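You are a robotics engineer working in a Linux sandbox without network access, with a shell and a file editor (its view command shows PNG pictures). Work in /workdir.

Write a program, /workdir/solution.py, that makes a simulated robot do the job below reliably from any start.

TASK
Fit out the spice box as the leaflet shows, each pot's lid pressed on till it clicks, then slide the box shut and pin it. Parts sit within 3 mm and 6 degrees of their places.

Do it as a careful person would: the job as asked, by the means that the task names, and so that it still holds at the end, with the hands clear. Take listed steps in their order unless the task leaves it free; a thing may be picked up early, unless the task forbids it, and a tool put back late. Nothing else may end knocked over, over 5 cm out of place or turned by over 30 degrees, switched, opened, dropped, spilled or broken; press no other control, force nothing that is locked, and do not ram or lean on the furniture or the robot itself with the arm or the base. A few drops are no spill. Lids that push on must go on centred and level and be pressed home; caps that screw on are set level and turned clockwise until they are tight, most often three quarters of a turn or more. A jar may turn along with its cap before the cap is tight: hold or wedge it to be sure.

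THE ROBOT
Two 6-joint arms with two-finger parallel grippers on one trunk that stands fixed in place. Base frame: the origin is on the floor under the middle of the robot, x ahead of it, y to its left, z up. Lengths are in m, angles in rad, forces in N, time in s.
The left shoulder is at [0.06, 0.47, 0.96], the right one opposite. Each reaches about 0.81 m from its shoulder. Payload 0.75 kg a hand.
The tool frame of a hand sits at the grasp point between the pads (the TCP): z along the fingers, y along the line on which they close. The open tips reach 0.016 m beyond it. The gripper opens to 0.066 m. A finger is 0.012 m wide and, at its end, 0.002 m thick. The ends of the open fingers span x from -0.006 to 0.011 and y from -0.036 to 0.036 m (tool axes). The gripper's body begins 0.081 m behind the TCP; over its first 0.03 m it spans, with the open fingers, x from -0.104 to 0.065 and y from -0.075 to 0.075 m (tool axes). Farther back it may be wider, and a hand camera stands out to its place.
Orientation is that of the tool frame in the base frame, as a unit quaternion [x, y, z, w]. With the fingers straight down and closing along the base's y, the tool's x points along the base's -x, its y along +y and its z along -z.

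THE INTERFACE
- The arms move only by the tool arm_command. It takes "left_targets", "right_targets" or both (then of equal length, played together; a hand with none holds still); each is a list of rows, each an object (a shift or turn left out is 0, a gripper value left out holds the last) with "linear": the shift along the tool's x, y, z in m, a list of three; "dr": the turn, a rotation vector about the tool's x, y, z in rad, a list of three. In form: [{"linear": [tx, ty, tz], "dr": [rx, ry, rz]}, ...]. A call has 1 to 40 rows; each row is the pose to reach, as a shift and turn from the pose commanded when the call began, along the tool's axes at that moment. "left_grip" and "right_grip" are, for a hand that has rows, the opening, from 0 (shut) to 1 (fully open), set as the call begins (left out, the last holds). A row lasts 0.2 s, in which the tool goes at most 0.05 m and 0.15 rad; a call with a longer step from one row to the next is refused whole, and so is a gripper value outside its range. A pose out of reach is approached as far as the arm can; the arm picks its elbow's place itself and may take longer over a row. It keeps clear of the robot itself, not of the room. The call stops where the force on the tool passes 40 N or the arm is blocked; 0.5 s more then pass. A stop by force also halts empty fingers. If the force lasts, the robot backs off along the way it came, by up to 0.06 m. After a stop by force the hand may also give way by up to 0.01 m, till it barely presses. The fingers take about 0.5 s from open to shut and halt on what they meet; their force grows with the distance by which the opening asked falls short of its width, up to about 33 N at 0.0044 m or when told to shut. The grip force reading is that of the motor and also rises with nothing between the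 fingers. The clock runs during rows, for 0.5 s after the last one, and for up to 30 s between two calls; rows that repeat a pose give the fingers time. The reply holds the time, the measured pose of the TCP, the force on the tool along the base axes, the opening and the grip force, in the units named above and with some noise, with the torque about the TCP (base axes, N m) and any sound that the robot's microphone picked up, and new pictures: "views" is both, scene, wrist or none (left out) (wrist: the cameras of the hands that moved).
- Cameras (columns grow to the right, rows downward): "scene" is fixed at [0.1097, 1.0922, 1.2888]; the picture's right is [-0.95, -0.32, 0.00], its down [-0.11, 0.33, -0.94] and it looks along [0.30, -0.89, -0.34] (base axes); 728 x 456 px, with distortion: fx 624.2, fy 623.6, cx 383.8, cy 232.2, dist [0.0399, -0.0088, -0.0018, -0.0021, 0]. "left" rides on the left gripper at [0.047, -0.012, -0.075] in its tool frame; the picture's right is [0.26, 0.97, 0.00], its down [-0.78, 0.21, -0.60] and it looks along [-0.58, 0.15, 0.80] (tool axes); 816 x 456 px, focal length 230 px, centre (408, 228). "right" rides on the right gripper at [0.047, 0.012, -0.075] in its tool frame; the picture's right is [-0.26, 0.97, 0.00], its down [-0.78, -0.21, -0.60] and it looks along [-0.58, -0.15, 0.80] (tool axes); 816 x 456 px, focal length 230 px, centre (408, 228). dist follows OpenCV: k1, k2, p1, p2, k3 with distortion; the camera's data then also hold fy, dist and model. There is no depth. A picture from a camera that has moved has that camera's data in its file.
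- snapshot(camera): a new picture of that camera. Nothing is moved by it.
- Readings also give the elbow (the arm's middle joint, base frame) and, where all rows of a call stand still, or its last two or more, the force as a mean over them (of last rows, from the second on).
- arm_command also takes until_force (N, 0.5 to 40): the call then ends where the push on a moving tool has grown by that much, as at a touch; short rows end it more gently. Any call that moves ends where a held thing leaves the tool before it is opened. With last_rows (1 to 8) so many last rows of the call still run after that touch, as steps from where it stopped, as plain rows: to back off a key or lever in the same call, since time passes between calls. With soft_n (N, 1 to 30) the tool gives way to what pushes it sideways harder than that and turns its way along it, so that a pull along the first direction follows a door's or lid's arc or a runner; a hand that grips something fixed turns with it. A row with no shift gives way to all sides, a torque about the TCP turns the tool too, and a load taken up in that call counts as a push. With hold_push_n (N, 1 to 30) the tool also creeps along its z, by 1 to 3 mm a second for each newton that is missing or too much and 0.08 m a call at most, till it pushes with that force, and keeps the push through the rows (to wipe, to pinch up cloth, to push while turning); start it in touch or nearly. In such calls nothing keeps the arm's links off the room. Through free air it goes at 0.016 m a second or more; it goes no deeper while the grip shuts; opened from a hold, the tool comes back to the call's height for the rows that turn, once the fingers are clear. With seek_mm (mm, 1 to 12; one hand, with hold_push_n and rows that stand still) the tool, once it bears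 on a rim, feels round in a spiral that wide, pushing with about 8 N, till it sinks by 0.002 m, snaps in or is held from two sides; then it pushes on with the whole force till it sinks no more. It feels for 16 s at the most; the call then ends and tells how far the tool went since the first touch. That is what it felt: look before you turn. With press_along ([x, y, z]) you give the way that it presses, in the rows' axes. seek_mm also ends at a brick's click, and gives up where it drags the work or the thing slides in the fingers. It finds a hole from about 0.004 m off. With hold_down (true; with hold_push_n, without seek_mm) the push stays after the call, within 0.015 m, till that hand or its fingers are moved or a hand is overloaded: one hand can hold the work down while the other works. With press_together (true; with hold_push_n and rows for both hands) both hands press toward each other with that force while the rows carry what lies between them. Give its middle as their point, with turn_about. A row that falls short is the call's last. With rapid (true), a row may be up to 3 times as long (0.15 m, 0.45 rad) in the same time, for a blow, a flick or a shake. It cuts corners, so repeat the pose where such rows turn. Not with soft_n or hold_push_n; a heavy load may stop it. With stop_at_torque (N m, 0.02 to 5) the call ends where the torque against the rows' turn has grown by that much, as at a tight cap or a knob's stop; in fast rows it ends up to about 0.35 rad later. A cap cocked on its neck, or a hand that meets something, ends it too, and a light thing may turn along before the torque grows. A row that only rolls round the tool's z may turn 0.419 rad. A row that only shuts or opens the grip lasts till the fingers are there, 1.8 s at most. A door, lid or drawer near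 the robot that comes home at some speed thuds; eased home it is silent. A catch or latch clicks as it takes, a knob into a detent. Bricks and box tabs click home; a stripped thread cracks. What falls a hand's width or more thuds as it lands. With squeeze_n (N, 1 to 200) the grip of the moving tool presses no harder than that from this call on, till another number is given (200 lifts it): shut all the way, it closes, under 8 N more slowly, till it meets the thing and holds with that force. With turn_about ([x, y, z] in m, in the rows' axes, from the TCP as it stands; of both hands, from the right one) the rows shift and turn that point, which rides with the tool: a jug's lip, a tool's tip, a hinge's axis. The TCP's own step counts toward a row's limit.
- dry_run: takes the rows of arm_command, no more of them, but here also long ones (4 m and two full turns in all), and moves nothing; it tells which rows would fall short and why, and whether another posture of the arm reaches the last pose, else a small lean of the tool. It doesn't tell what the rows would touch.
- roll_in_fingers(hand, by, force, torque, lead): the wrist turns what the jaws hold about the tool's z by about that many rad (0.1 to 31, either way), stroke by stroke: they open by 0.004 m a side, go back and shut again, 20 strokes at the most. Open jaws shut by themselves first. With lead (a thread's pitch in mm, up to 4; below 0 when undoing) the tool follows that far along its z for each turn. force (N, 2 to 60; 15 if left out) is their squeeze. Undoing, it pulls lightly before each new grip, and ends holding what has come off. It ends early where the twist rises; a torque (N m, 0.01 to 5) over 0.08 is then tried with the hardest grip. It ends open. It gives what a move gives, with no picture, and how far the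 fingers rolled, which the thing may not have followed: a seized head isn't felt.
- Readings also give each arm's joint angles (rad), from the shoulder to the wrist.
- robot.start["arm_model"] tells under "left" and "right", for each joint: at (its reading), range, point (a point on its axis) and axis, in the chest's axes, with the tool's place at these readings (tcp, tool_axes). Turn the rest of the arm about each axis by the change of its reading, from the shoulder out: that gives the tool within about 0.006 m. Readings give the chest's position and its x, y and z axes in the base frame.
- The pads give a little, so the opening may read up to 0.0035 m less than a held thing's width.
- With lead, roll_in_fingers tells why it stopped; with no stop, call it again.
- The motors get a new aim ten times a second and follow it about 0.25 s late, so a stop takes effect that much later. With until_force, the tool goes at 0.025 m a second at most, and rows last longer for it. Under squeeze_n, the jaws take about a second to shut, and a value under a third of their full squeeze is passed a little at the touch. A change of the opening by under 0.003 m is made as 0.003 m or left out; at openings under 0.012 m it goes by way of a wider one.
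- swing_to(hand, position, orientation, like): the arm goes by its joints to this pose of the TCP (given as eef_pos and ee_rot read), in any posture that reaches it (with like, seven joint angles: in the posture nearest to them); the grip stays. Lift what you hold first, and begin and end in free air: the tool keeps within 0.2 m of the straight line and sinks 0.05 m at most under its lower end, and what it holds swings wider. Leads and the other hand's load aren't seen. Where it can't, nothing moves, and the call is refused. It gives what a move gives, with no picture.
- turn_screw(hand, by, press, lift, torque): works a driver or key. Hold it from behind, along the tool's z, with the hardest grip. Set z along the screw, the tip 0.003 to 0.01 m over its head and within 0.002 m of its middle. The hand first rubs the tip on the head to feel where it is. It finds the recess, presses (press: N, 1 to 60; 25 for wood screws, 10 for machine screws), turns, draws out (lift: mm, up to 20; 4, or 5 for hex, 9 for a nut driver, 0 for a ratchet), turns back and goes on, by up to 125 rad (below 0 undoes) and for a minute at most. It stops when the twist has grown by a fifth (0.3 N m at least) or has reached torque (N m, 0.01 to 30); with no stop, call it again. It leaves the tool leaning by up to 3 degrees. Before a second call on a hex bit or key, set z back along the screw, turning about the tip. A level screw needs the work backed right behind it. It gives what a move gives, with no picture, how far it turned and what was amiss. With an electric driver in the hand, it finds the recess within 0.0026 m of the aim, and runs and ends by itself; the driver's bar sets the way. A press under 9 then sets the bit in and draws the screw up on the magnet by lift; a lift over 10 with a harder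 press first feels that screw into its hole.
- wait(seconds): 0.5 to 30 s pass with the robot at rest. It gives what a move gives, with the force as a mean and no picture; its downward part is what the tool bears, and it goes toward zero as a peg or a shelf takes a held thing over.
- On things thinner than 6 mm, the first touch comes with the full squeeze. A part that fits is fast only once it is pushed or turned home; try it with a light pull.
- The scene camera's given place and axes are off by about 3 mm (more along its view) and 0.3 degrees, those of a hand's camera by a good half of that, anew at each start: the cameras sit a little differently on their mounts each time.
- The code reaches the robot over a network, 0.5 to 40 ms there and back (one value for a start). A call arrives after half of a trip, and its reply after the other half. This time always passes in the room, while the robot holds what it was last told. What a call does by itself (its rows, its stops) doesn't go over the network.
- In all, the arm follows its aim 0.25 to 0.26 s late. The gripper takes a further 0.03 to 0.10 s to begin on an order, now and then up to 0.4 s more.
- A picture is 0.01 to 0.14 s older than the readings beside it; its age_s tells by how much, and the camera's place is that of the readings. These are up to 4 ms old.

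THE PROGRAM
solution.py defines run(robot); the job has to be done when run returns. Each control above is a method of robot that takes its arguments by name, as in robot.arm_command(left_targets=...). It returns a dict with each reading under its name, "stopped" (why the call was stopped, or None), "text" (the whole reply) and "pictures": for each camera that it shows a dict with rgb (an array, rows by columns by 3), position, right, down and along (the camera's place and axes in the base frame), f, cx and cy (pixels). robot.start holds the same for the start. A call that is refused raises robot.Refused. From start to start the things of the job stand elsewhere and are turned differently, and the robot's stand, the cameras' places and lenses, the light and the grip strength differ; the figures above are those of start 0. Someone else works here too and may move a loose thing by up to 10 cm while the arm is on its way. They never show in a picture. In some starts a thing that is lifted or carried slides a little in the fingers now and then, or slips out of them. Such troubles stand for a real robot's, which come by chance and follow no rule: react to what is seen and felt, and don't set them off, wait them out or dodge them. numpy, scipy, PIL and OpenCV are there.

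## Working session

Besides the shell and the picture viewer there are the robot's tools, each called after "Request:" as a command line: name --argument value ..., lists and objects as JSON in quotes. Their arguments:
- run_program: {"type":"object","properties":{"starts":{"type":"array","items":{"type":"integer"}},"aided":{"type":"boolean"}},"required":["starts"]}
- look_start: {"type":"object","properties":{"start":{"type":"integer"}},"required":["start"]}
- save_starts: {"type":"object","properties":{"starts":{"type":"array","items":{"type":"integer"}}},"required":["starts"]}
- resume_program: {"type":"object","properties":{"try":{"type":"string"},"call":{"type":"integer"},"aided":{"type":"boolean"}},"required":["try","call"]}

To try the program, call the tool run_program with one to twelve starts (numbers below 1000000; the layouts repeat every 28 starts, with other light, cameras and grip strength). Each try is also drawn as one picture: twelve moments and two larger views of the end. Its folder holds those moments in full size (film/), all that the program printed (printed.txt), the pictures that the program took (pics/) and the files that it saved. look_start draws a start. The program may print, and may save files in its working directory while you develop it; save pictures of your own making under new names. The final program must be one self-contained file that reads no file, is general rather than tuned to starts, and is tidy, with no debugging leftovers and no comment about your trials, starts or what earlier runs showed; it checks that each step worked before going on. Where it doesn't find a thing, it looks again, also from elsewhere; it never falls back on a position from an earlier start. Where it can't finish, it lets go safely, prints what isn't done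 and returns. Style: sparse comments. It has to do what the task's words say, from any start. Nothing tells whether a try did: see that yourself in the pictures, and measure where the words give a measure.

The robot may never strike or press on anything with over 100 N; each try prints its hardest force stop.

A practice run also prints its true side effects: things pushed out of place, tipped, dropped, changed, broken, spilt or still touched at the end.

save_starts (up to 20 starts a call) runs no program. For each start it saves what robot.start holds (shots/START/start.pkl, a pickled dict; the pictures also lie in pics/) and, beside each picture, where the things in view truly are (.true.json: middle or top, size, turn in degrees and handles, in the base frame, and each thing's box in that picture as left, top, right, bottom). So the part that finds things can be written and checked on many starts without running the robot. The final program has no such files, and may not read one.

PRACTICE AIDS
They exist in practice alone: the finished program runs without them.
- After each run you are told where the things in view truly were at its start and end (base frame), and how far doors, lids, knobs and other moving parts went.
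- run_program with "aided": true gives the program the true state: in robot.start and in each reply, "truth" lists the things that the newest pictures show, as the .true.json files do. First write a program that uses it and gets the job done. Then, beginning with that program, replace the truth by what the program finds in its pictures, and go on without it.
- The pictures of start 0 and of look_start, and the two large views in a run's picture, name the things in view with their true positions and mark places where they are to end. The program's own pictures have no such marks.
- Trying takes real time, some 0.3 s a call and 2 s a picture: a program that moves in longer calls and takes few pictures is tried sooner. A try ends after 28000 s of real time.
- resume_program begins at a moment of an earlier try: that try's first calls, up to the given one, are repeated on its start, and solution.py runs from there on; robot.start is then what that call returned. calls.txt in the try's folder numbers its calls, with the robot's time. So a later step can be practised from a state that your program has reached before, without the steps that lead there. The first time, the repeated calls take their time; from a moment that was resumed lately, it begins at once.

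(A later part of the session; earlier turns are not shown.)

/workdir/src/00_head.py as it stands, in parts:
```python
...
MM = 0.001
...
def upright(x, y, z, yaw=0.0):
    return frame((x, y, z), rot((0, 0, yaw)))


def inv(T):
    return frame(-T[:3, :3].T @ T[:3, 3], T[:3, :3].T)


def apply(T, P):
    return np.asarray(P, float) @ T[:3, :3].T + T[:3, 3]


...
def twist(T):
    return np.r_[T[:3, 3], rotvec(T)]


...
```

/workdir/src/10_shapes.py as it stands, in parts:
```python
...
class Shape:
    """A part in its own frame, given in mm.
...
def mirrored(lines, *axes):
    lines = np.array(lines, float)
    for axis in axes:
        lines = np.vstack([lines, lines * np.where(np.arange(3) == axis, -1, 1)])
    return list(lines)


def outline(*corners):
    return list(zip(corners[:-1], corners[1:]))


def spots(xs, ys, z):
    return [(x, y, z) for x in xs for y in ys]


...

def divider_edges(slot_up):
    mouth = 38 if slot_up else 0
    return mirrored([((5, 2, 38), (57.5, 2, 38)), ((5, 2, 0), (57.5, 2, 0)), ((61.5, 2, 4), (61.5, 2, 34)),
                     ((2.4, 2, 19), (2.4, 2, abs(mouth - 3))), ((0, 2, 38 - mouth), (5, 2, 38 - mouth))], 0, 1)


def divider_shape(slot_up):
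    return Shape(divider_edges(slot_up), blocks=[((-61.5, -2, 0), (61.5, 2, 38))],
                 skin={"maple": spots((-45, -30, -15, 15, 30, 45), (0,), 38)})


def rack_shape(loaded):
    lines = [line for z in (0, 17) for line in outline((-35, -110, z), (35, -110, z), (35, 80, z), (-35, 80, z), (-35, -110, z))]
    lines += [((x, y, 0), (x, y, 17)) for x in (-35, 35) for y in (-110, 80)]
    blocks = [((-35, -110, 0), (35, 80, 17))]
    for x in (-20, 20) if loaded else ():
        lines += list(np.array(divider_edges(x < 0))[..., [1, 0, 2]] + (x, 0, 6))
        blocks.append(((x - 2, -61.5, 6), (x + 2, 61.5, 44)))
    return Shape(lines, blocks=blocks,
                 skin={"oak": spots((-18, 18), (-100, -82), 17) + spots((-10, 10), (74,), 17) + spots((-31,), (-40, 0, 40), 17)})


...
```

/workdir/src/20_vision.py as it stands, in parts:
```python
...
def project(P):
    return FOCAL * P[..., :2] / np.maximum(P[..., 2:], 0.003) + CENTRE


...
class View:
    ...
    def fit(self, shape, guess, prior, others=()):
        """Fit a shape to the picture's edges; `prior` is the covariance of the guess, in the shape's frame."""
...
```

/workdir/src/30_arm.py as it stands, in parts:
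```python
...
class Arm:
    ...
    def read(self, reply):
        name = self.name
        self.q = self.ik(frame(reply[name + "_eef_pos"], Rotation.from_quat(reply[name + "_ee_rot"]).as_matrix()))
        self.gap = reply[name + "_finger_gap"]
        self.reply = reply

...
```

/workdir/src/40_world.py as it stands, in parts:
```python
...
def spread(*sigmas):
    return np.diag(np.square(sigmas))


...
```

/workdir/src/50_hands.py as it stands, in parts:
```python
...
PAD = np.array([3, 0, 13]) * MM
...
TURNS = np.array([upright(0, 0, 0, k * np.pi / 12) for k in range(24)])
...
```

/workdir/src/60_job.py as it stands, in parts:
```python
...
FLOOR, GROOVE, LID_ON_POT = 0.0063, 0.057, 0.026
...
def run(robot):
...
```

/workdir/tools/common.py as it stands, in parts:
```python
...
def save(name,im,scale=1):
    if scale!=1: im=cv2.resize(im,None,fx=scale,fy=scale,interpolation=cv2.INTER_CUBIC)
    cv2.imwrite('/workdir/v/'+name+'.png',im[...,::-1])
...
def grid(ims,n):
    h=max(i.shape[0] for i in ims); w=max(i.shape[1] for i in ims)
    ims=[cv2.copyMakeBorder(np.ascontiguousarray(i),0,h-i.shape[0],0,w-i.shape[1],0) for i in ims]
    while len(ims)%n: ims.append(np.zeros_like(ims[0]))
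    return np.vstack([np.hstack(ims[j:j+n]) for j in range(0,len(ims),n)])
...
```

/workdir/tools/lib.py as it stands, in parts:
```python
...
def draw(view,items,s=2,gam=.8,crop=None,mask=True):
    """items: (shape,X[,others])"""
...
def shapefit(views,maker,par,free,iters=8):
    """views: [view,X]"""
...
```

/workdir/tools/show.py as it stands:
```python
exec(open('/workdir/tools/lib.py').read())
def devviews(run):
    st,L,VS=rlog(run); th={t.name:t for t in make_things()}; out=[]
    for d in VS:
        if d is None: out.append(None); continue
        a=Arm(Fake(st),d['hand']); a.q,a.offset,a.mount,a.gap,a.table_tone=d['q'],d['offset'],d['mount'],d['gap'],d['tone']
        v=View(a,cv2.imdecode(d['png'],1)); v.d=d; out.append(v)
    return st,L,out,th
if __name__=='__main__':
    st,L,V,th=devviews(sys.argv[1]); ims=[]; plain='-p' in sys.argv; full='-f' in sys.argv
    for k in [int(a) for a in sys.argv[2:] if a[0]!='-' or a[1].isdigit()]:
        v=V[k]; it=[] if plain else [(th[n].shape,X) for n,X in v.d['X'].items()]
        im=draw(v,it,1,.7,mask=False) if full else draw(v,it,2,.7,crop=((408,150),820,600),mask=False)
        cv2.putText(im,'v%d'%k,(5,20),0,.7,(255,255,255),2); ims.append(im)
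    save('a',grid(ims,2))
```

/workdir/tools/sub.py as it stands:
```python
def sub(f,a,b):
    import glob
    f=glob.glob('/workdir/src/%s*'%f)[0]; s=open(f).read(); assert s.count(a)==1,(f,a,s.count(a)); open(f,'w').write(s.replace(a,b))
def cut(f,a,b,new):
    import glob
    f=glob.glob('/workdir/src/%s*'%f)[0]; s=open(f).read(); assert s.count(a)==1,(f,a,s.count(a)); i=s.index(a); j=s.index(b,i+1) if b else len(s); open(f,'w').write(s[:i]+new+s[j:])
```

View /workdir/v/a.png

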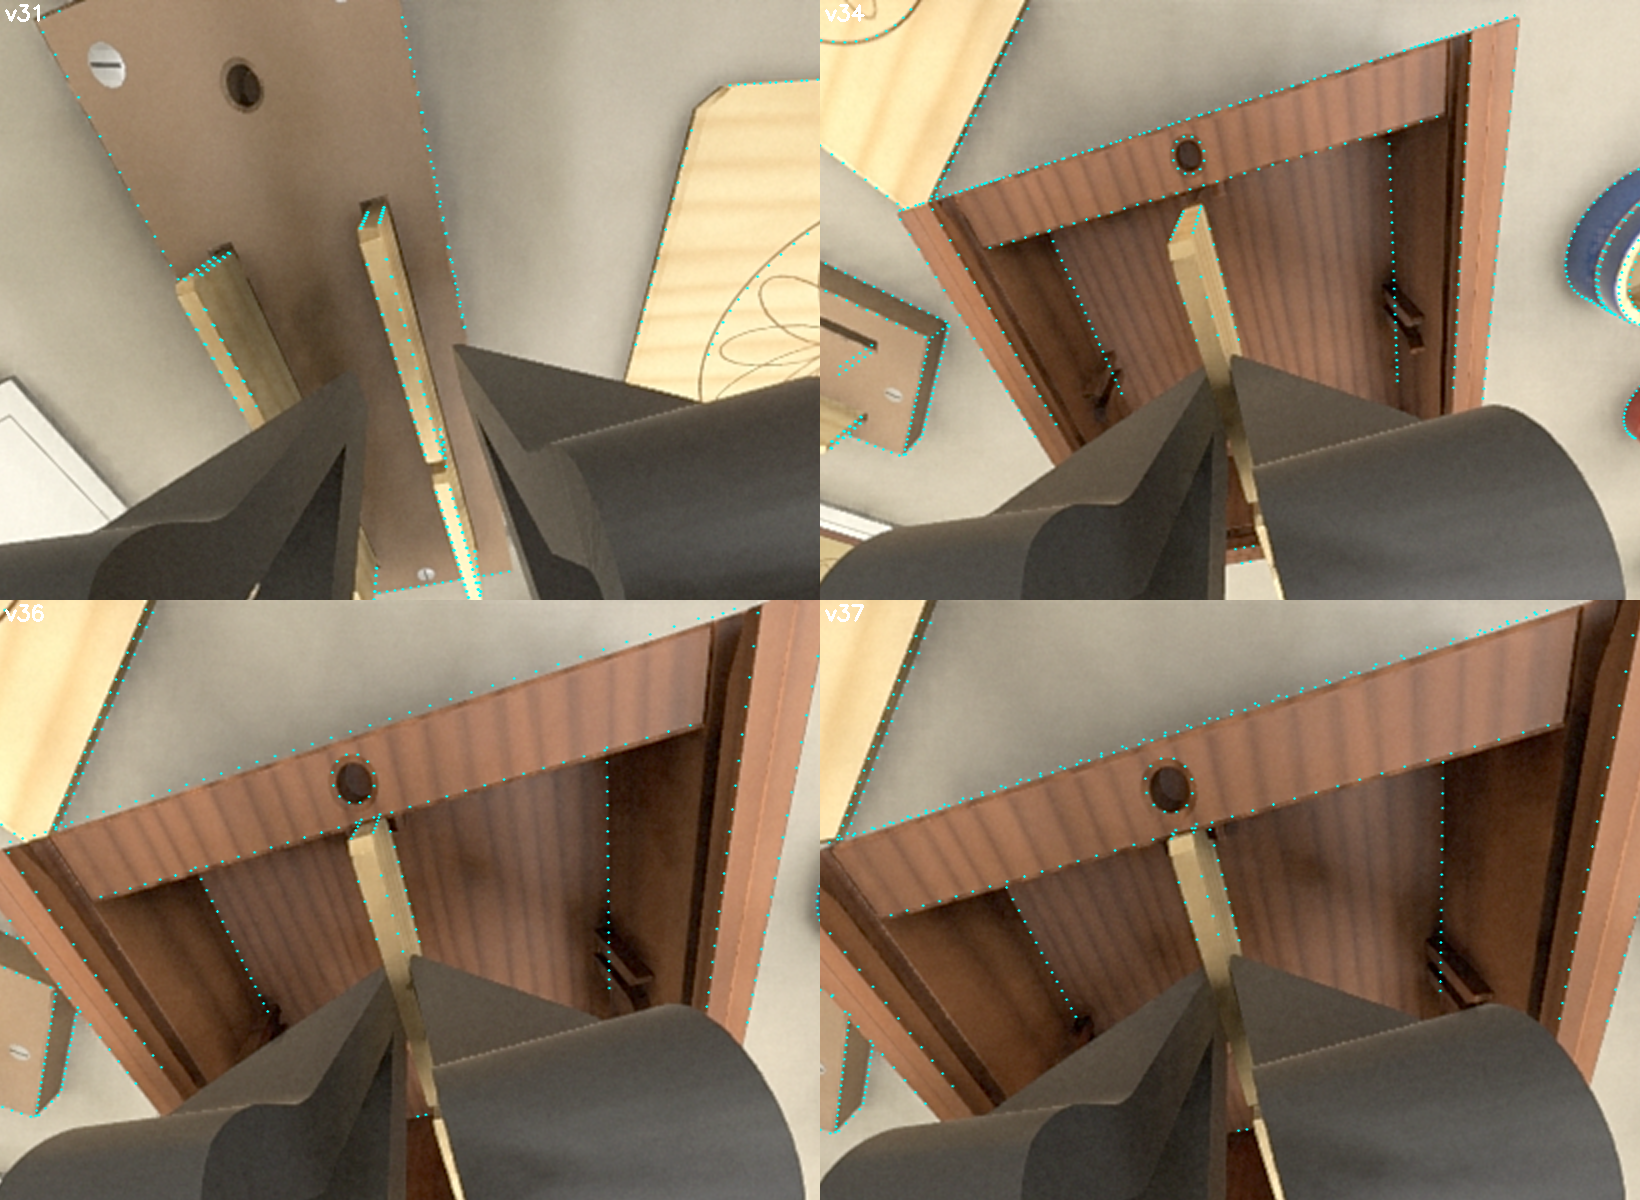

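```bash
cd /workdir && export OMP_NUM_THREADS=1 && for r in 93 96; do sed -n '/fit the lower/,/set in the red/p' runs/017_start$r/notes.txt | sed 's/np.float64//g' | cut -c1-110 | grep "rel \|fetch\|stuck\|push"; done; cat > /tmp/z.py <<'E'
exec(open('/workdir/tools/show.py').read().split("if __name__")[0])
def zoom(v,name,P,w=44,s=9,shape=None):
    X=v.d['X'][name]; c=project(apply(X,np.array(P)*MM))
    return draw(v,[(shape or th[name].shape,X)],s,.9,crop=(c,w*s,w*s),mask=False)
st,L,V,th=devviews('017_start85'); ims=[]
X=V[31].d['X']['lower divider']; sx=np.sign(inv(X)[0,3])
ims+=[zoom(V[31],'lower divider',(sx*60,0,28)),zoom(V[31],'lower divider',(0,0,34)),zoom(V[31],'upper divider',(sx*60,0,22)),zoom(V[30],'upper divider',(0,0,15))]
st,L,V,th=devviews('017_start84')
ims+=[zoom(V[53],'box',(57,0,40)),zoom(V[53],'box',(-62,0,40)),zoom(V[43],'box',(-2.5,60,35)),zoom(V[43],'box',(-2.5,-60,35))]
save('a',grid(ims,4))
E
python3 /tmp/z.py
```

```text
[73 v29] fetch lower divider ((0.44), 0.2)
[90 v34] rel [ 0.7 -0.  68.   1.9  5.2 -3.2] True [ 432.7 -275.8 1564.8]
[96 v35] rel [-0.1 -1.4 45.8 -2.7 -4.5 -5. ] True [ 432.5 -275.5 1564.1]
[100 v36] rel [-0.3  0.2 28.1 -3.6 -4.2 -2.6] True [ 432.7 -275.5 1564.3]
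[102 v37] rel [ 0.3 -0.1  8.5 -0.7 -6.2  2.2] True [ 432.8 -275.5 1564.9]
[103 v37] push 2 [ 0.5  0.6 -1.3 -0.6 -5.1 -2. ]
[104 v37] push 5 [ 0.3  0.6 -1.1 -3.3 -2.2 -2. ]
[106 v38] rel [-1.2  0.   1.   6.8 10.1 -0.1] True [ 432.  -275.2 1567. ]
[110 v39] fetch upper divider ((0.92), 0.2)
[132 v44] rel [ 0.5 -0.2 68.1  0.1  2.8  1.8] True [ 431.2 -275.3 1569.2]
[134 v45] rel [ 0.4  0.4 43.6  0.2  1.2 -0.9] True [ 431.6 -275.2 1569.3]
[136 v46] rel [ 1.1  0.3 28.3 -0.5  0.6 -1.5] True [ 432.1 -275.3 1569.9]
[141 v47] rel [-0.2 -0.3  8.1 -5.3  0.4  0. ] True [ 432.1 -275.1 1574.3]
[142 v47] push 2 [ 0.2  0.2 -1.8 -3.3 -1.6 -1.8]
[143 v47] push 5 [ 0.1  0.1 -1.5 -5.1  0.5 -1.8]
[145 v48] rel [ 0.4  0.1  2.2 -1.2 -9.1  1. ] True [ 432.1 -275.1 1575.1]
[95 v39] fetch lower divider ((0.47), 0.2)
[110 v44] rel [ 0.6  0.6 69.9  2.4 -0.1  1.9] True [ 450.5 -250.5 1835.9]
[113 v45] rel [ -0.1   0.1  46.3  -0.7 -16.4  -2.3] True [ 450.4 -250.6 1836. ]
[117 v46] rel [-0.8  0.2 28.7  0.2 -9.5  4.4] True [ 450.2 -249.9 1836.8]
[123 v47] rel [-0.4 -0.3  7.   2.3 -3.9 -1.5] True [ 449.7 -249.3 1838.9]
[124 v47] push 2 [-0.3  0.5 -1.3 -1.9  1.3  2. ]
[125 v47] push 5 [-0.6  0.1 -0.5 -3.4  2.6  0.4]
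[127 v48] rel [-1.2 -0.3 -0.1 -6.3 18.   1.3] True [ 449.9 -249.3 1839.7]
[131 v49] fetch upper divider ((0.98), 0.2)
[152 v54] rel [ 0.6 -0.3 69.6  3.5 -4.7  1.6] True [ 449.8 -248.9 1842.2]
[154 v55] rel [ 0.2 -0.6 44.4  4.3 -7.7  1.6] True [ 449.7 -248.7 1842.9]
[157 v56] rel [ 0.3 -0.4 28.7  2.   1.6 -1.5] True [ 449.6 -248.5 1843.1]
[159 v57] rel [-0.1 -0.2  9.6  2.1  2.  -0.8] True [ 449.3 -248.5 1841.4]
[160 v57] push 2 [ 0.2  0.1 -1.5  0.1  0.5 -0.6]
[161 v57] push 5 [ 0.1  0.1 -1.4  0.1  0.5 -0.6]
[163 v58] rel [-0.1  0.1  1.9  0.7 -2.9  2.4] True [ 449.2 -248.5 1841.1]
```

View /workdir/v/a.png

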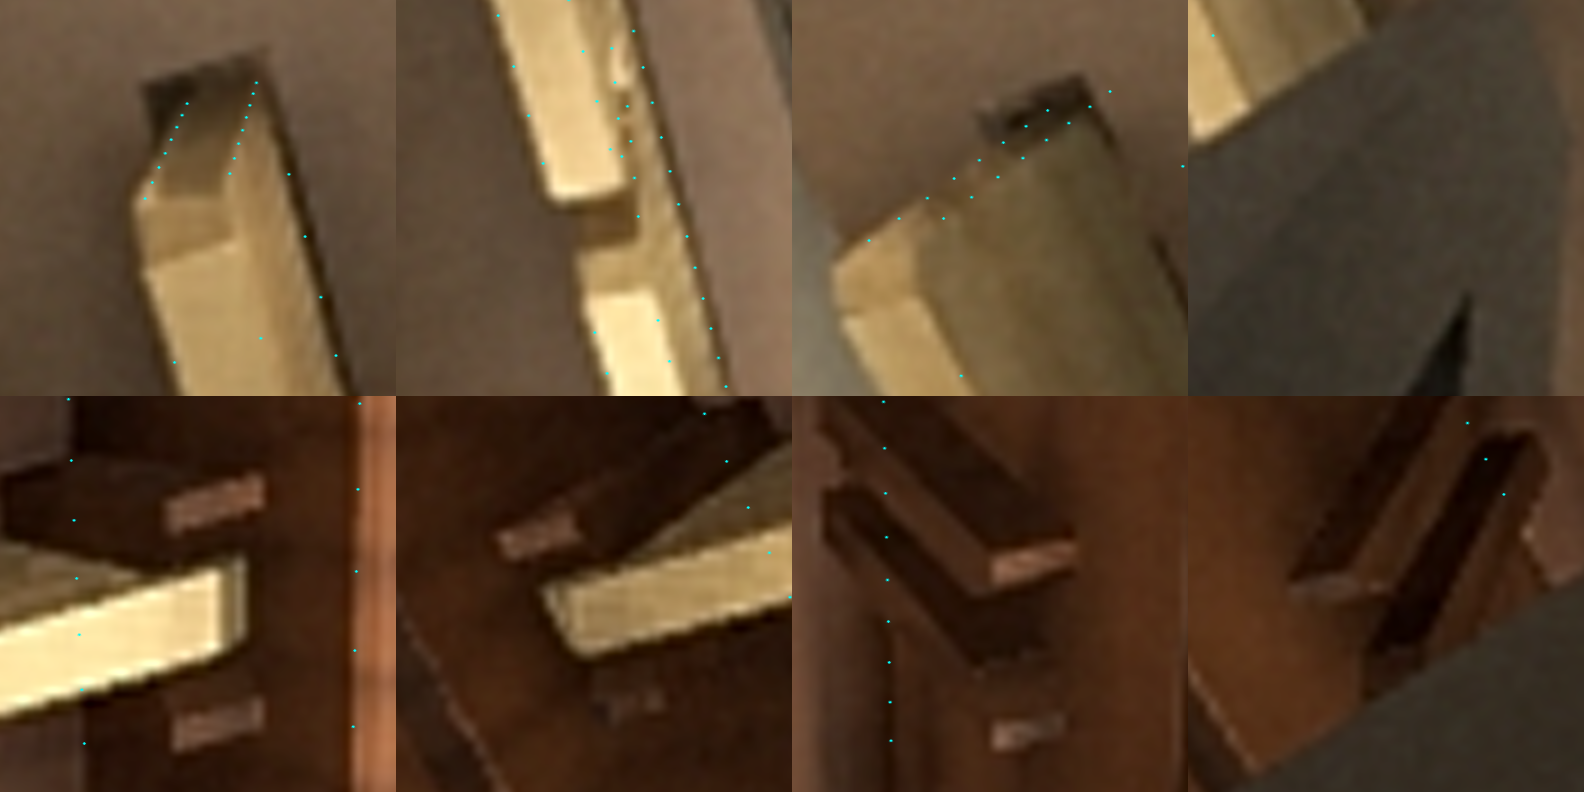

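```bash
cd /workdir && export OMP_NUM_THREADS=1 && cat > /tmp/z.py <<'E'
exec(open('/workdir/tools/show.py').read().split("if __name__")[0])
def mk(up):
    def maker(cx,cz,s,m,md,sd):
        Z=(lambda z:z) if up else (lambda z:38-z)
        prof=[(0,Z(sd)),(s,Z(sd)),(s,Z(38-md)),(m,Z(38)),(61.5-cx,Z(38)),(61.5,Z(38-cz)),(61.5,Z(cz)),(61.5-cx,Z(0)),(0,Z(0))]
        L=outline(*[(x,2,z) for x,z in prof])+[((x,0,z),(x,2,z)) for x,z in prof[2:-1]]
        lo,hi=sorted((Z(0),Z(sd)))
        return Shape(mirrored(L,0,1),blocks=[((-61.5,-2,cz),(-s,2,38-cz)),((s,-2,cz),(61.5,2,38-cz)),((-61.5+cx,-2,0),(-m,2,38)),((m,-2,0),(61.5-cx,2,38)),((-m,-2,lo),(m,2,hi))],step=1.9)
    return maker
for name,up in(('lower divider',1),('upper divider',0)):
    views=[]
    for run in('017_start84','017_start85','017_start93','017_start96','016_start56','016_start65'):
        st,L,V,th=devviews(run); n=0
        for v in V[:60]:
            if v is None or name not in v.d['X']: continue
            X=v.d['X'][name]; D=np.linalg.norm(X[:3,3])
            if D<.16 and name in v.d['seen'] or v.d['held']==name and n<2:
                n+=v.d['held']==name
                views.append([v,X]+[(th[k].shape if k!='rack' else rack_shape(False),Y) for k,Y in v.d['X'].items() if k!=name])
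    print(name,len(views))
    p=shapefit(views,mk(up),dict(cx=2.2,cz=2.6,s=2.4,m=4.6,md=3.5,sd=19.2),['cx','cz','s','m','md','sd'],10)
    if up:
        sh=mk(up)(**p); ims=[]
        for v,X,*_ in views[::max(1,len(views)//4)][:4]:
            sx=np.sign(inv(X)[0,3])
            for P in((sx*60,0,28),(0,0,34)): ims.append(draw(v,[(sh,X)],9,.9,crop=(project(apply(X,np.array(P)*MM)),396,396),mask=False))
        save('a',grid(ims,4))
E
python3 /tmp/z.py
```

```text
lower divider 18
{'cx': 2.02, 'cz': 2.49, 's': 2.19, 'm': 3.84, 'md': 2.65, 'sd': 15.31} [0.84 0.82 0.87 0.77 0.94 0.86 0.8  0.87 0.88 0.83 0.86 0.84 0.83 0.88 0.9  0.86 0.83 0.83]
upper divider 29
{'cx': 2.04, 'cz': 2.21, 's': 2.12, 'm': 3.67, 'md': 3.33, 'sd': 17.68} [0.91 0.96 0.96 0.87 0.85 0.89 0.92 0.9  0.84 0.87 0.9  0.9  0.94 0.94 0.93 0.85 0.88 0.91 0.9  0.95 0.94 0.49 0.48 0.49 0.82 0.9  0.95 0.91 0.91]
```

View /workdir/v/a.png

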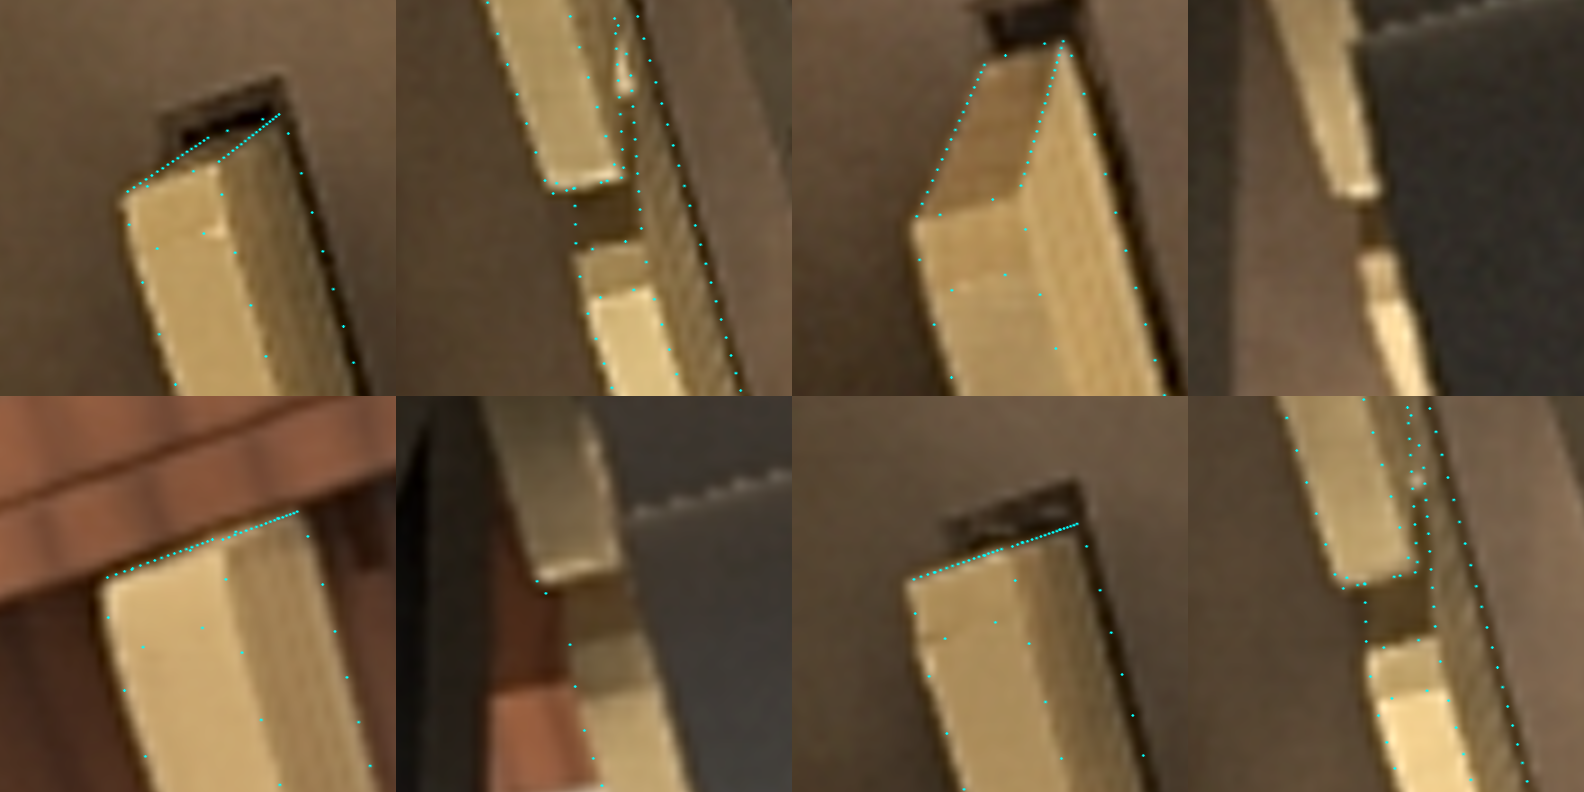

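```bash
cd /workdir && export OMP_NUM_THREADS=1 && cat > /tmp/ed.py <<'E'
exec(open('/workdir/tools/sub.py').read())
cut('10','def divider_edges(slot_up):','def rack_shape(','''def divider_edges(slot_up):
    profile = [(0, 19), (2.2, 19), (2.2, 35), (3.8, 38), (59.5, 38), (61.5, 35.8), (61.5, 2.2), (59.5, 0), (0, 0)]
    profile = [(x, 2, z if slot_up else 38 - z) for x, z in profile]
    return mirrored(outline(*profile) + [((x, 0, z), (x, y, z)) for x, y, z in profile[2:-1]], 0, 1)


def divider_shape(slot_up):
    blocks = [((-59.5, -2, 0), (-3.8, 2, 38)), ((3.8, -2, 0), (59.5, 2, 38)), ((-61.5, -2, 2.2), (-2.2, 2, 35.8)),
              ((2.2, -2, 2.2), (61.5, 2, 35.8)), ((-9, -2, 0 if slot_up else 19), (9, 2, 19 if slot_up else 38))]
    return Shape(divider_edges(slot_up), blocks=blocks, skin={"maple": spots((-45, -30, -15, 15, 30, 45), (0,), 38)}, step=1.9)


''')
sub('10','''        lines += list(np.array(divider_edges(x < 0))[..., [1, 0, 2]] + (x, 0, 6))
''','''        lines += [line[:, [1, 0, 2]] + (x, 0, 6) for line in divider_edges(x < 0) if np.linalg.norm(line[1] - line[0]) > 10]
''')
E
python3 /tmp/ed.py; cat > /tmp/z.py <<'E'
exec(open('/workdir/tools/show.py').read().split("if __name__")[0])
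np.set_printoptions(precision=1)
for run,name,ks in(('017_start84','upper divider',range(46,71)),('017_start85','lower divider',range(32,43))):
    st,L,V,th=devviews(run)
    for k in ks:
        v=V[k]; X=v.d['X'][name]; oth=[(th[n].shape if n!='rack' else rack_shape(False),Y) for n,Y in v.d['X'].items() if n!=name]
        local=v.arm.mount@X
        lever=np.eye(6); lever[:3,3:]=np.cross(apply(inv(local),PAD),np.eye(3)).T; lever=lever@np.kron(np.eye(2),local[:3,:3].T)
        m=v.fit(th[name].shape,X,lever@spread(3*MM,.3*MM,3*MM,.008,.06,.012)@lever.T,oth)
        S=upright(-.0025,0,FLOOR,np.pi/2*(name[0]=='u')); B=v.d['X']['box']@S
        if (inv(B)@X)[0,0]<0: B=B@TURNS[12]
        sd=np.sqrt(np.diag(np.linalg.inv(m.info+np.linalg.inv(lever@spread(3*MM,.3*MM,3*MM,.008,.06,.012)@lever.T))))
        print(k,'q %.2f'%m.quality,twist(inv(B)@X)*1000,'->',twist(inv(B)@m.X)*1000,'sd',sd*1000,'pad',apply(inv(v.arm.mount@m.X),PAD)*1000)
E
python3 /tmp/z.py | cut -c1-190
```

```text
46 q 0.98 [ 172.1   -8.4   18.9   12.2   -3.5 1564.9] -> [ 172.2   -8.3   19.7    7.6    3.5 1565.6] sd [ 0.3  0.1  0.7  1.9 18.5  3.2] pad [-21.    0.4  26.1]
47 q 0.97 [-2.   2.3 82.3 20.1 53.4 -4.8] -> [-2.9  2.4 82.1 19.6 99.9  0.6] sd [ 0.3  0.1  0.8  1.9 20.3  3. ] pad [-20.1   0.3  27.7]
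48 q 0.97 [ 0.5 -0.6 68.8  0.  -6.1 -1.7] -> [-0.2 -0.6 68.3 -1.1 26.4  1.9] sd [ 0.3  0.1  0.8  1.9 21.2  3. ] pad [-20.    0.2  28.3]
49 q 0.97 [ 0.2 -0.4 47.2 -2.3  1.3 -7.4] -> [-0.7 -0.4 46.7 -3.7 47.4 -2.1] sd [ 0.3  0.1  0.8  1.9 20.2  3. ] pad [-20.    0.3  28. ]
50 q 0.96 [ -0.3  -0.7  44.7 -15.6  -0.9 -11.6] -> [ -0.6  -0.7  45.  -15.8  31.9  -8.8] sd [ 0.3  0.1  0.8  1.9 20.7  3.2] pad [-20.5   0.1  26.6]
51 q 0.96 [ 2.2 -6.7 85.  -1.7 12.4 -4.8] -> [ 1.7 -6.7 85.4 -2.2 55.2 -0.4] sd [ 0.3  0.1  0.8  1.9 21.2  3.3] pad [-20.4   0.1  26.3]
52 q 0.97 [-0.1  0.2 67.7 -1.5 -1.5 -3.1] -> [-0.7  0.2 68.  -2.5 40.6  1.3] sd [ 0.3  0.1  0.8  1.9 20.3  3.2] pad [-20.4   0.1  26.4]
53 q 0.96 [-0.5 -0.3 52.7 -1.6 24.3 -9.1] -> [-1.7 -0.2 52.6 -3.  83.5 -3.3] sd [ 0.3  0.1  0.8  1.9 21.5  3.3] pad [-19.8   0.   26.8]
54 q 0.97 [ 0.1 -0.4 84.1 -2.1  2.5 -3.7] -> [-1.2 -0.4 84.1 -4.4 69.3  3.1] sd [ 0.3  0.1  0.8  1.9 21.5  3.3] pad [-20.    0.1  26.6]
55 q 0.97 [ 1.4 -0.2 70.3 -2.2 -4.4 -3. ] -> [-1.3 -0.2 70.2 -4.5 62.8  3.9] sd [ 0.3  0.1  0.8  1.9 20.7  3.2] pad [-19.9   0.   26.8]
56 q 0.98 [ -2.7  -0.7  52.5  -3.9 145.6   8.6] -> [ -2.8  -0.8  53.1  -3.  163.2  10.2] sd [ 0.2  0.1  0.8  1.9 17.6  2.7] pad [-20.7   0.4  24.4]
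57 q 0.98 [-0.5  0.2 83.5 -0.6  4.6 -3.2] -> [-1.2  0.1 84.  -0.1 17.8 -1.7] sd [ 0.2  0.1  0.8  2.  19.2  2.9] pad [-20.4   0.4  24.3]
58 q 0.98 [ 0.6  0.5 68.4  1.2 -1.   2.2] -> [-0.1  0.5 68.9  1.7 12.3  3.5] sd [ 0.2  0.1  0.8  1.9 18.2  2.8] pad [-20.4   0.4  24.4]
59 q 0.98 [-0.5 -0.3 46.7 -1.3 13.6 -6.2] -> [-1.2 -0.4 46.9 -2.  37.2 -3.2] sd [ 0.2  0.1  0.8  2.  17.3  2.7] pad [-20.2   0.3  24.6]
60 q 0.98 [-0.7 -0.4 45.1  1.5 11.6 -3.8] -> [-1.4 -0.5 45.8  2.3 24.1 -3.1] sd [ 0.2  0.1  0.8  2.  18.7  2.8] pad [-20.1   0.2  24. ]
61 q 0.97 [-0.6 -1.2 84.7 -3.8  2.9 -1.8] -> [-2.5 -1.3 85.4 -3.9 23.8  0.7] sd [ 0.2  0.1  0.8  2.  18.9  2.9] pad [-19.1   0.2  23.8]
62 q 0.97 [ -1.9  -0.3  69.8  -3.4   2.2 -12.1] -> [ -2.9  -0.3  70.2  -2.9  13.8 -10.8] sd [ 0.2  0.1  0.8  2.  19.1  3. ] pad [-19.7   0.1  24.2]
63 q 0.97 [ -5.7  -0.2  50.3   2.6 215.5  -2. ] -> [ -6.   -0.2  50.4   2.9 241.5   1.9] sd [ 0.3  0.1  0.8  2.  17.   2.5] pad [-20.6   0.4  22.1]
64 q 0.96 [-1.1 -0.5 84.6 -4.3  7.2 -2. ] -> [-2.2 -0.6 84.5 -6.6 64.3  6.8] sd [ 0.3  0.1  0.8  2.  14.9  2.2] pad [-20.4   0.5  21.4]
65 q 0.97 [ 0.7  0.4 67.9 -0.4 -4.1 -0.6] -> [-0.3  0.3 67.9 -2.  45.1  7. ] sd [ 0.3  0.1  0.8  2.  15.8  2.4] pad [-20.3   0.5  21.5]
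66 q 0.97 [-0.4 -0.  45.6  1.3 -7.7 -2.1] -> [-1.4 -0.1 45.5 -0.6 37.3  5. ] sd [ 0.3  0.1  0.8  2.  15.7  2.3] pad [-20.1   0.5  21.6]
67 q 0.96 [  0.7  -0.3  28.2  -2.1 -11.2   1.7] -> [ 0.2 -0.4 28.8 -2.1  7.5  4.6] sd [ 0.3  0.1  0.8  2.1 18.2  2.7] pad [-20.4   0.5  21.3]
68 q 0.94 [-0.3  0.1  7.9  0.9 -3.9 -4.2] -> [-0.5  0.1  8.7  1.9  1.6 -3.4] sd [ 0.5  0.1  0.8  2.3 23.   3.5] pad [-20.5   0.4  21.3]
69 q 0.95 [-0.9  0.2  6.8  4.5 -1.6 -4.6] -> [-1.3  0.1  7.6  5.8  4.8 -3.3] sd [ 0.5  0.1  0.8  2.2 22.5  3.4] pad [-20.2   0.5  21.1]
70 q 0.94 [-1.2  0.1  5.7  4.   6.3 -4.2] -> [-3.4  0.1  6.6  5.7  6.3 -4.1] sd [ 0.5  0.1  0.8  2.2 19.3  2.9] pad [-18.2   0.4  21.3]
32 q 0.94 [ -81.4 -189.9   19.9    2.3   15.3  773.1] -> [ -81.4 -189.8   21.     4.1    9.   772.7] sd [0.2 0.2 1.2 2.6 4.9 4.1] pad [-30.6  -0.1  29. ]
33 q 0.92 [-0.7  0.3 86.4 -2.1 -5.7  5.1] -> [-0.8  0.3 87.4 -2.8 -5.6  2.8] sd [0.2 0.2 1.2 2.6 4.9 4.2] pad [-30.5  -0.1  28.9]
34 q 0.91 [ 0.6  0.7 69.7  2.2 -3.1  7.6] -> [ 0.5  0.7 70.9  1.2 -3.7  4.7] sd [0.2 0.2 1.2 2.6 4.9 4.2] pad [-30.5  -0.1  28.6]
35 q 0.83 [ -0.5   0.6  45.8   3.7 -33.9   0. ] -> [ -0.2   0.6  47.7   2.8 -55.2  -3. ] sd [0.2 0.2 1.3 2.9 5.2 4.5] pad [-30.5  -0.   28.7]
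36 q 0.85 [-0.3  0.6 30.8 -3.4 11.6  0.3] -> [  0.6   0.7  33.4  -4.2 -23.2  -1.6] sd [0.4 0.2 1.3 2.9 9.9 4.9] pad [-30.6  -0.1  28.5]
37 q 0.78 [-0.5  0.3 20.1 -0.3  9.1 -0.1] -> [-1.7  0.1 21.6 -1.1 15.9 -7.9] sd [ 1.2  0.3  1.9  3.3 31.2  6. ] pad [-29.7  -0.2  28.3]
38 q 0.87 [  1.6  -0.9  87.6  -1.2 -22.7  -1.5] -> [  2.1  -0.9  89.7  -1.6 -50.5  -2.5] sd [0.2 0.2 1.3 2.8 4.8 4.6] pad [-30.6  -0.1  28.8]
39 q 0.86 [ 0.3  1.3 69.2  0.7 -4.6  5.1] -> [  0.6   1.3  71.   -0.  -23.1   3.8] sd [0.2 0.2 1.3 2.8 4.8 4.5] pad [-30.6  -0.1  28.7]
40 q 0.85 [ 0.7  0.2 45.5  1.6 -5.   1.4] -> [  1.2   0.2  47.6   0.4 -28.8   1. ] sd [0.2 0.2 1.3 2.9 4.8 4.6] pad [-30.6  -0.1  28.5]
41 q 0.88 [-0.5 -0.2 28.4 -3.4  7.9 -2. ] -> [  0.2  -0.2  31.   -4.  -24.4  -5. ] sd [ 0.4  0.3  1.4  2.9 12.4  5. ] pad [-30.6  -0.1  28.4]
42 q 0.81 [-0.1 -0.3 15.8  1.5 12.8  0.2] -> [-0.8 -0.4 17.5 -0.1  5.4 -5.4] sd [ 1.2  0.3  1.9  3.2 32.   6.2] pad [-30.1  -0.1  28.4]
```

```bash
cd /workdir && export OMP_NUM_THREADS=1 && cat > /tmp/z.py <<'E'
exec(open('/workdir/tools/show.py').read().split("if __name__")[0])
np.set_printoptions(precision=1)
for run,ks in(('017_start84',(43,69,70,71,75,76,86,87,97,108)),('017_start93',(39,48,49,53,54)),('017_start96',(49,58,59,63,64))):
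    st,L,V,th=devviews(run)
    for k in ks:
      for name in('lower divider','upper divider'):
        v=V[k]; X=v.d['X'][name]; oth=[(th[n].shape if n!='rack' else rack_shape(False),Y) for n,Y in v.d['X'].items() if n!=name]
        S=upright(-.0025,0,FLOOR,np.pi/2*(name[0]=='u')); B=v.d['X']['box']@S
        if np.linalg.norm((inv(B)@X)[:3,3])>.02: continue
        P=spread(.5*MM,.4*MM,4*MM,.005,.008,.005)
        m=v.fit(th[name].shape,B,P,oth)
        if m.info is None: continue
        sd=np.sqrt(np.diag(np.linalg.inv(m.info+np.linalg.inv(P))))
        print(run[-2:],k,name,'q %.2f'%m.quality,twist(inv(B)@m.X)*1000,'sd',sd*1000)
st,L,V,th=devviews('017_start84'); ims=[]
for k in (48,68,70,71):
    v=V[k]; X=v.d['X']['upper divider']; ims.append(draw(v,[(th['upper divider'].shape,X)],7,.9,crop=(project(apply(X,np.array((0,0,30))*MM)),400,500),mask=False))
save('a',grid(ims,4))
E
python3 /tmp/z.py | cut -c1-190
```

```text
84 43 lower divider q 0.90 [-0.4  0.2  1.2  3.8 -2.1 -0.6] sd [0.3 0.1 0.4 2.1 6.5 1.4]
84 69 lower divider q 0.80 [ 0.2 -0.7  0.9  1.5  2.2  0.5] sd [0.1 0.  0.1 1.2 2.8 0.6]
84 69 upper divider q 0.93 [-0.2  0.2  6.8  4.   1.2 -2.9] sd [0.4 0.1 0.8 2.  7.5 1.6]
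84 70 lower divider q 0.80 [-0.3 -0.6  0.3  2.3 -5.6 -1.5] sd [0.1 0.  0.1 1.1 2.8 0.6]
84 70 upper divider q 0.94 [-0.   0.   6.1  3.8  1.9 -3.5] sd [0.4 0.1 0.8 2.  7.6 1.6]
84 71 lower divider q 0.83 [-0.4 -0.5  0.6 -0.6 -8.2 -0.1] sd [0.1 0.1 0.3 1.6 4.9 0.9]
84 71 upper divider q 0.87 [-0.1  0.4  0.2 -0.7  1.1  1. ] sd [0.2 0.1 0.3 2.  7.4 1.1]
84 75 lower divider q 0.78 [-0.7 -0.2  1.  -9.2 -3.9 -0.3] sd [0.2 0.1 0.5 2.5 6.4 1.8]
84 75 upper divider q 0.87 [ 0.2  0.4  1.1 -0.9 -2.3 -0.9] sd [0.2 0.1 0.5 2.  6.8 1.3]
84 76 lower divider q 0.77 [-0.6  0.1  0.9 -0.7 -3.2  0.8] sd [0.2 0.1 0.3 2.1 5.6 1.8]
84 76 upper divider q 0.87 [ 0.1  0.3  0.3  0.5 -4.5 -1.2] sd [0.1 0.1 0.4 1.7 6.5 1.3]
84 86 lower divider q 0.82 [ 0.5 -0.   0.2  0.9  3.1  3.4] sd [0.2 0.2 0.6 3.1 6.  2.6]
84 86 upper divider q 0.91 [-0.  -0.2 10.5 -4.4 -1.4  3.2] sd [0.3 0.1 2.3 2.1 6.9 1.2]
84 87 lower divider q 0.80 [ 0.3  0.4  0.2 -0.6  2.4  2.2] sd [0.2 0.2 0.4 3.  5.1 2.5]
84 87 upper divider q 0.95 [ 0.1  0.1 10.1 -0.1  0.5  0.5] sd [0.3 0.1 1.5 1.7 6.6 1.1]
84 97 lower divider q 0.78 [-0.  -0.   2.5 -1.   1.3 -0.9] sd [0.2 0.1 0.5 2.2 6.1 1.3]
84 97 upper divider q 0.83 [-0.3  0.1  1.2 -2.4 -4.5 -0.6] sd [0.2 0.2 0.9 2.6 6.6 1.9]
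84 108 lower divider q 0.86 [ 0.3 -0.4  4.3 -2.9 -2.9  0.4] sd [0.2 0.1 0.6 2.1 5.7 1.2]
84 108 upper divider q 0.79 [-0.4 -0.2  0.6  1.  -2.  -1.3] sd [0.2 0.2 0.7 3.2 6.4 2.6]
93 39 lower divider q 0.87 [-1.  -0.   1.8  7.1  1.5 -1. ] sd [0.1 0.1 0.3 2.  4.1 1.2]
93 48 lower divider q 0.71 [ 0.3  0.3  2.5 -5.9 -5.5  3.5] sd [0.1 0.  0.1 1.2 2.5 0.8]
93 48 upper divider q 0.89 [ 0.3 -0.   4.5  2.4  0.9  1.5] sd [0.4 0.1 0.8 1.8 7.6 1.5]
93 49 lower divider q 0.69 [-0.3  0.4  3.4 -5.5  1.3  0.8] sd [0.1 0.1 0.3 1.7 4.5 1. ]
93 49 upper divider q 0.91 [ 0.  -0.4  9.5  2.9  0.9  0.4] sd [0.5 0.1 1.3 1.8 7.8 1.2]
93 53 upper divider q 0.81 [ 0.1  0.   1.6 -0.   0.4 -0.2] sd [0.2 0.4 0.5 5.  6.6 4.9]
93 54 lower divider q 0.70 [ 0.2  0.4 -0.4 -1.4 -0.1 -0.1] sd [0.4 0.2 0.5 2.7 6.4 2.9]
93 54 upper divider q 0.64 [ 0.5 -0.   0.   6.7 -2.6 -0.5] sd [0.2 0.2 0.3 2.8 3.4 3.3]
96 49 lower divider q 0.90 [-0.7 -0.1  2.2  3.2  3.3  0.4] sd [0.1 0.1 0.3 2.  3.8 1.1]
96 58 lower divider q 0.81 [-0.2 -0.5  0.2  1.7 -4.9  2.7] sd [0.  0.  0.1 1.  2.  0.7]
96 58 upper divider q 0.92 [ 0.1  0.   3.1  2.1 -1.1  2.5] sd [0.3 0.1 0.7 1.9 7.6 1.7]
96 59 lower divider q 0.81 [-0.5 -0.1  1.3  0.2 -0.8  1.9] sd [0.1 0.1 0.2 1.4 4.1 1.1]
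96 59 upper divider q 0.96 [ 0.1 -0.1  5.6  1.1 -0.3  2.8] sd [0.4 0.1 0.7 1.6 7.6 1.2]
```

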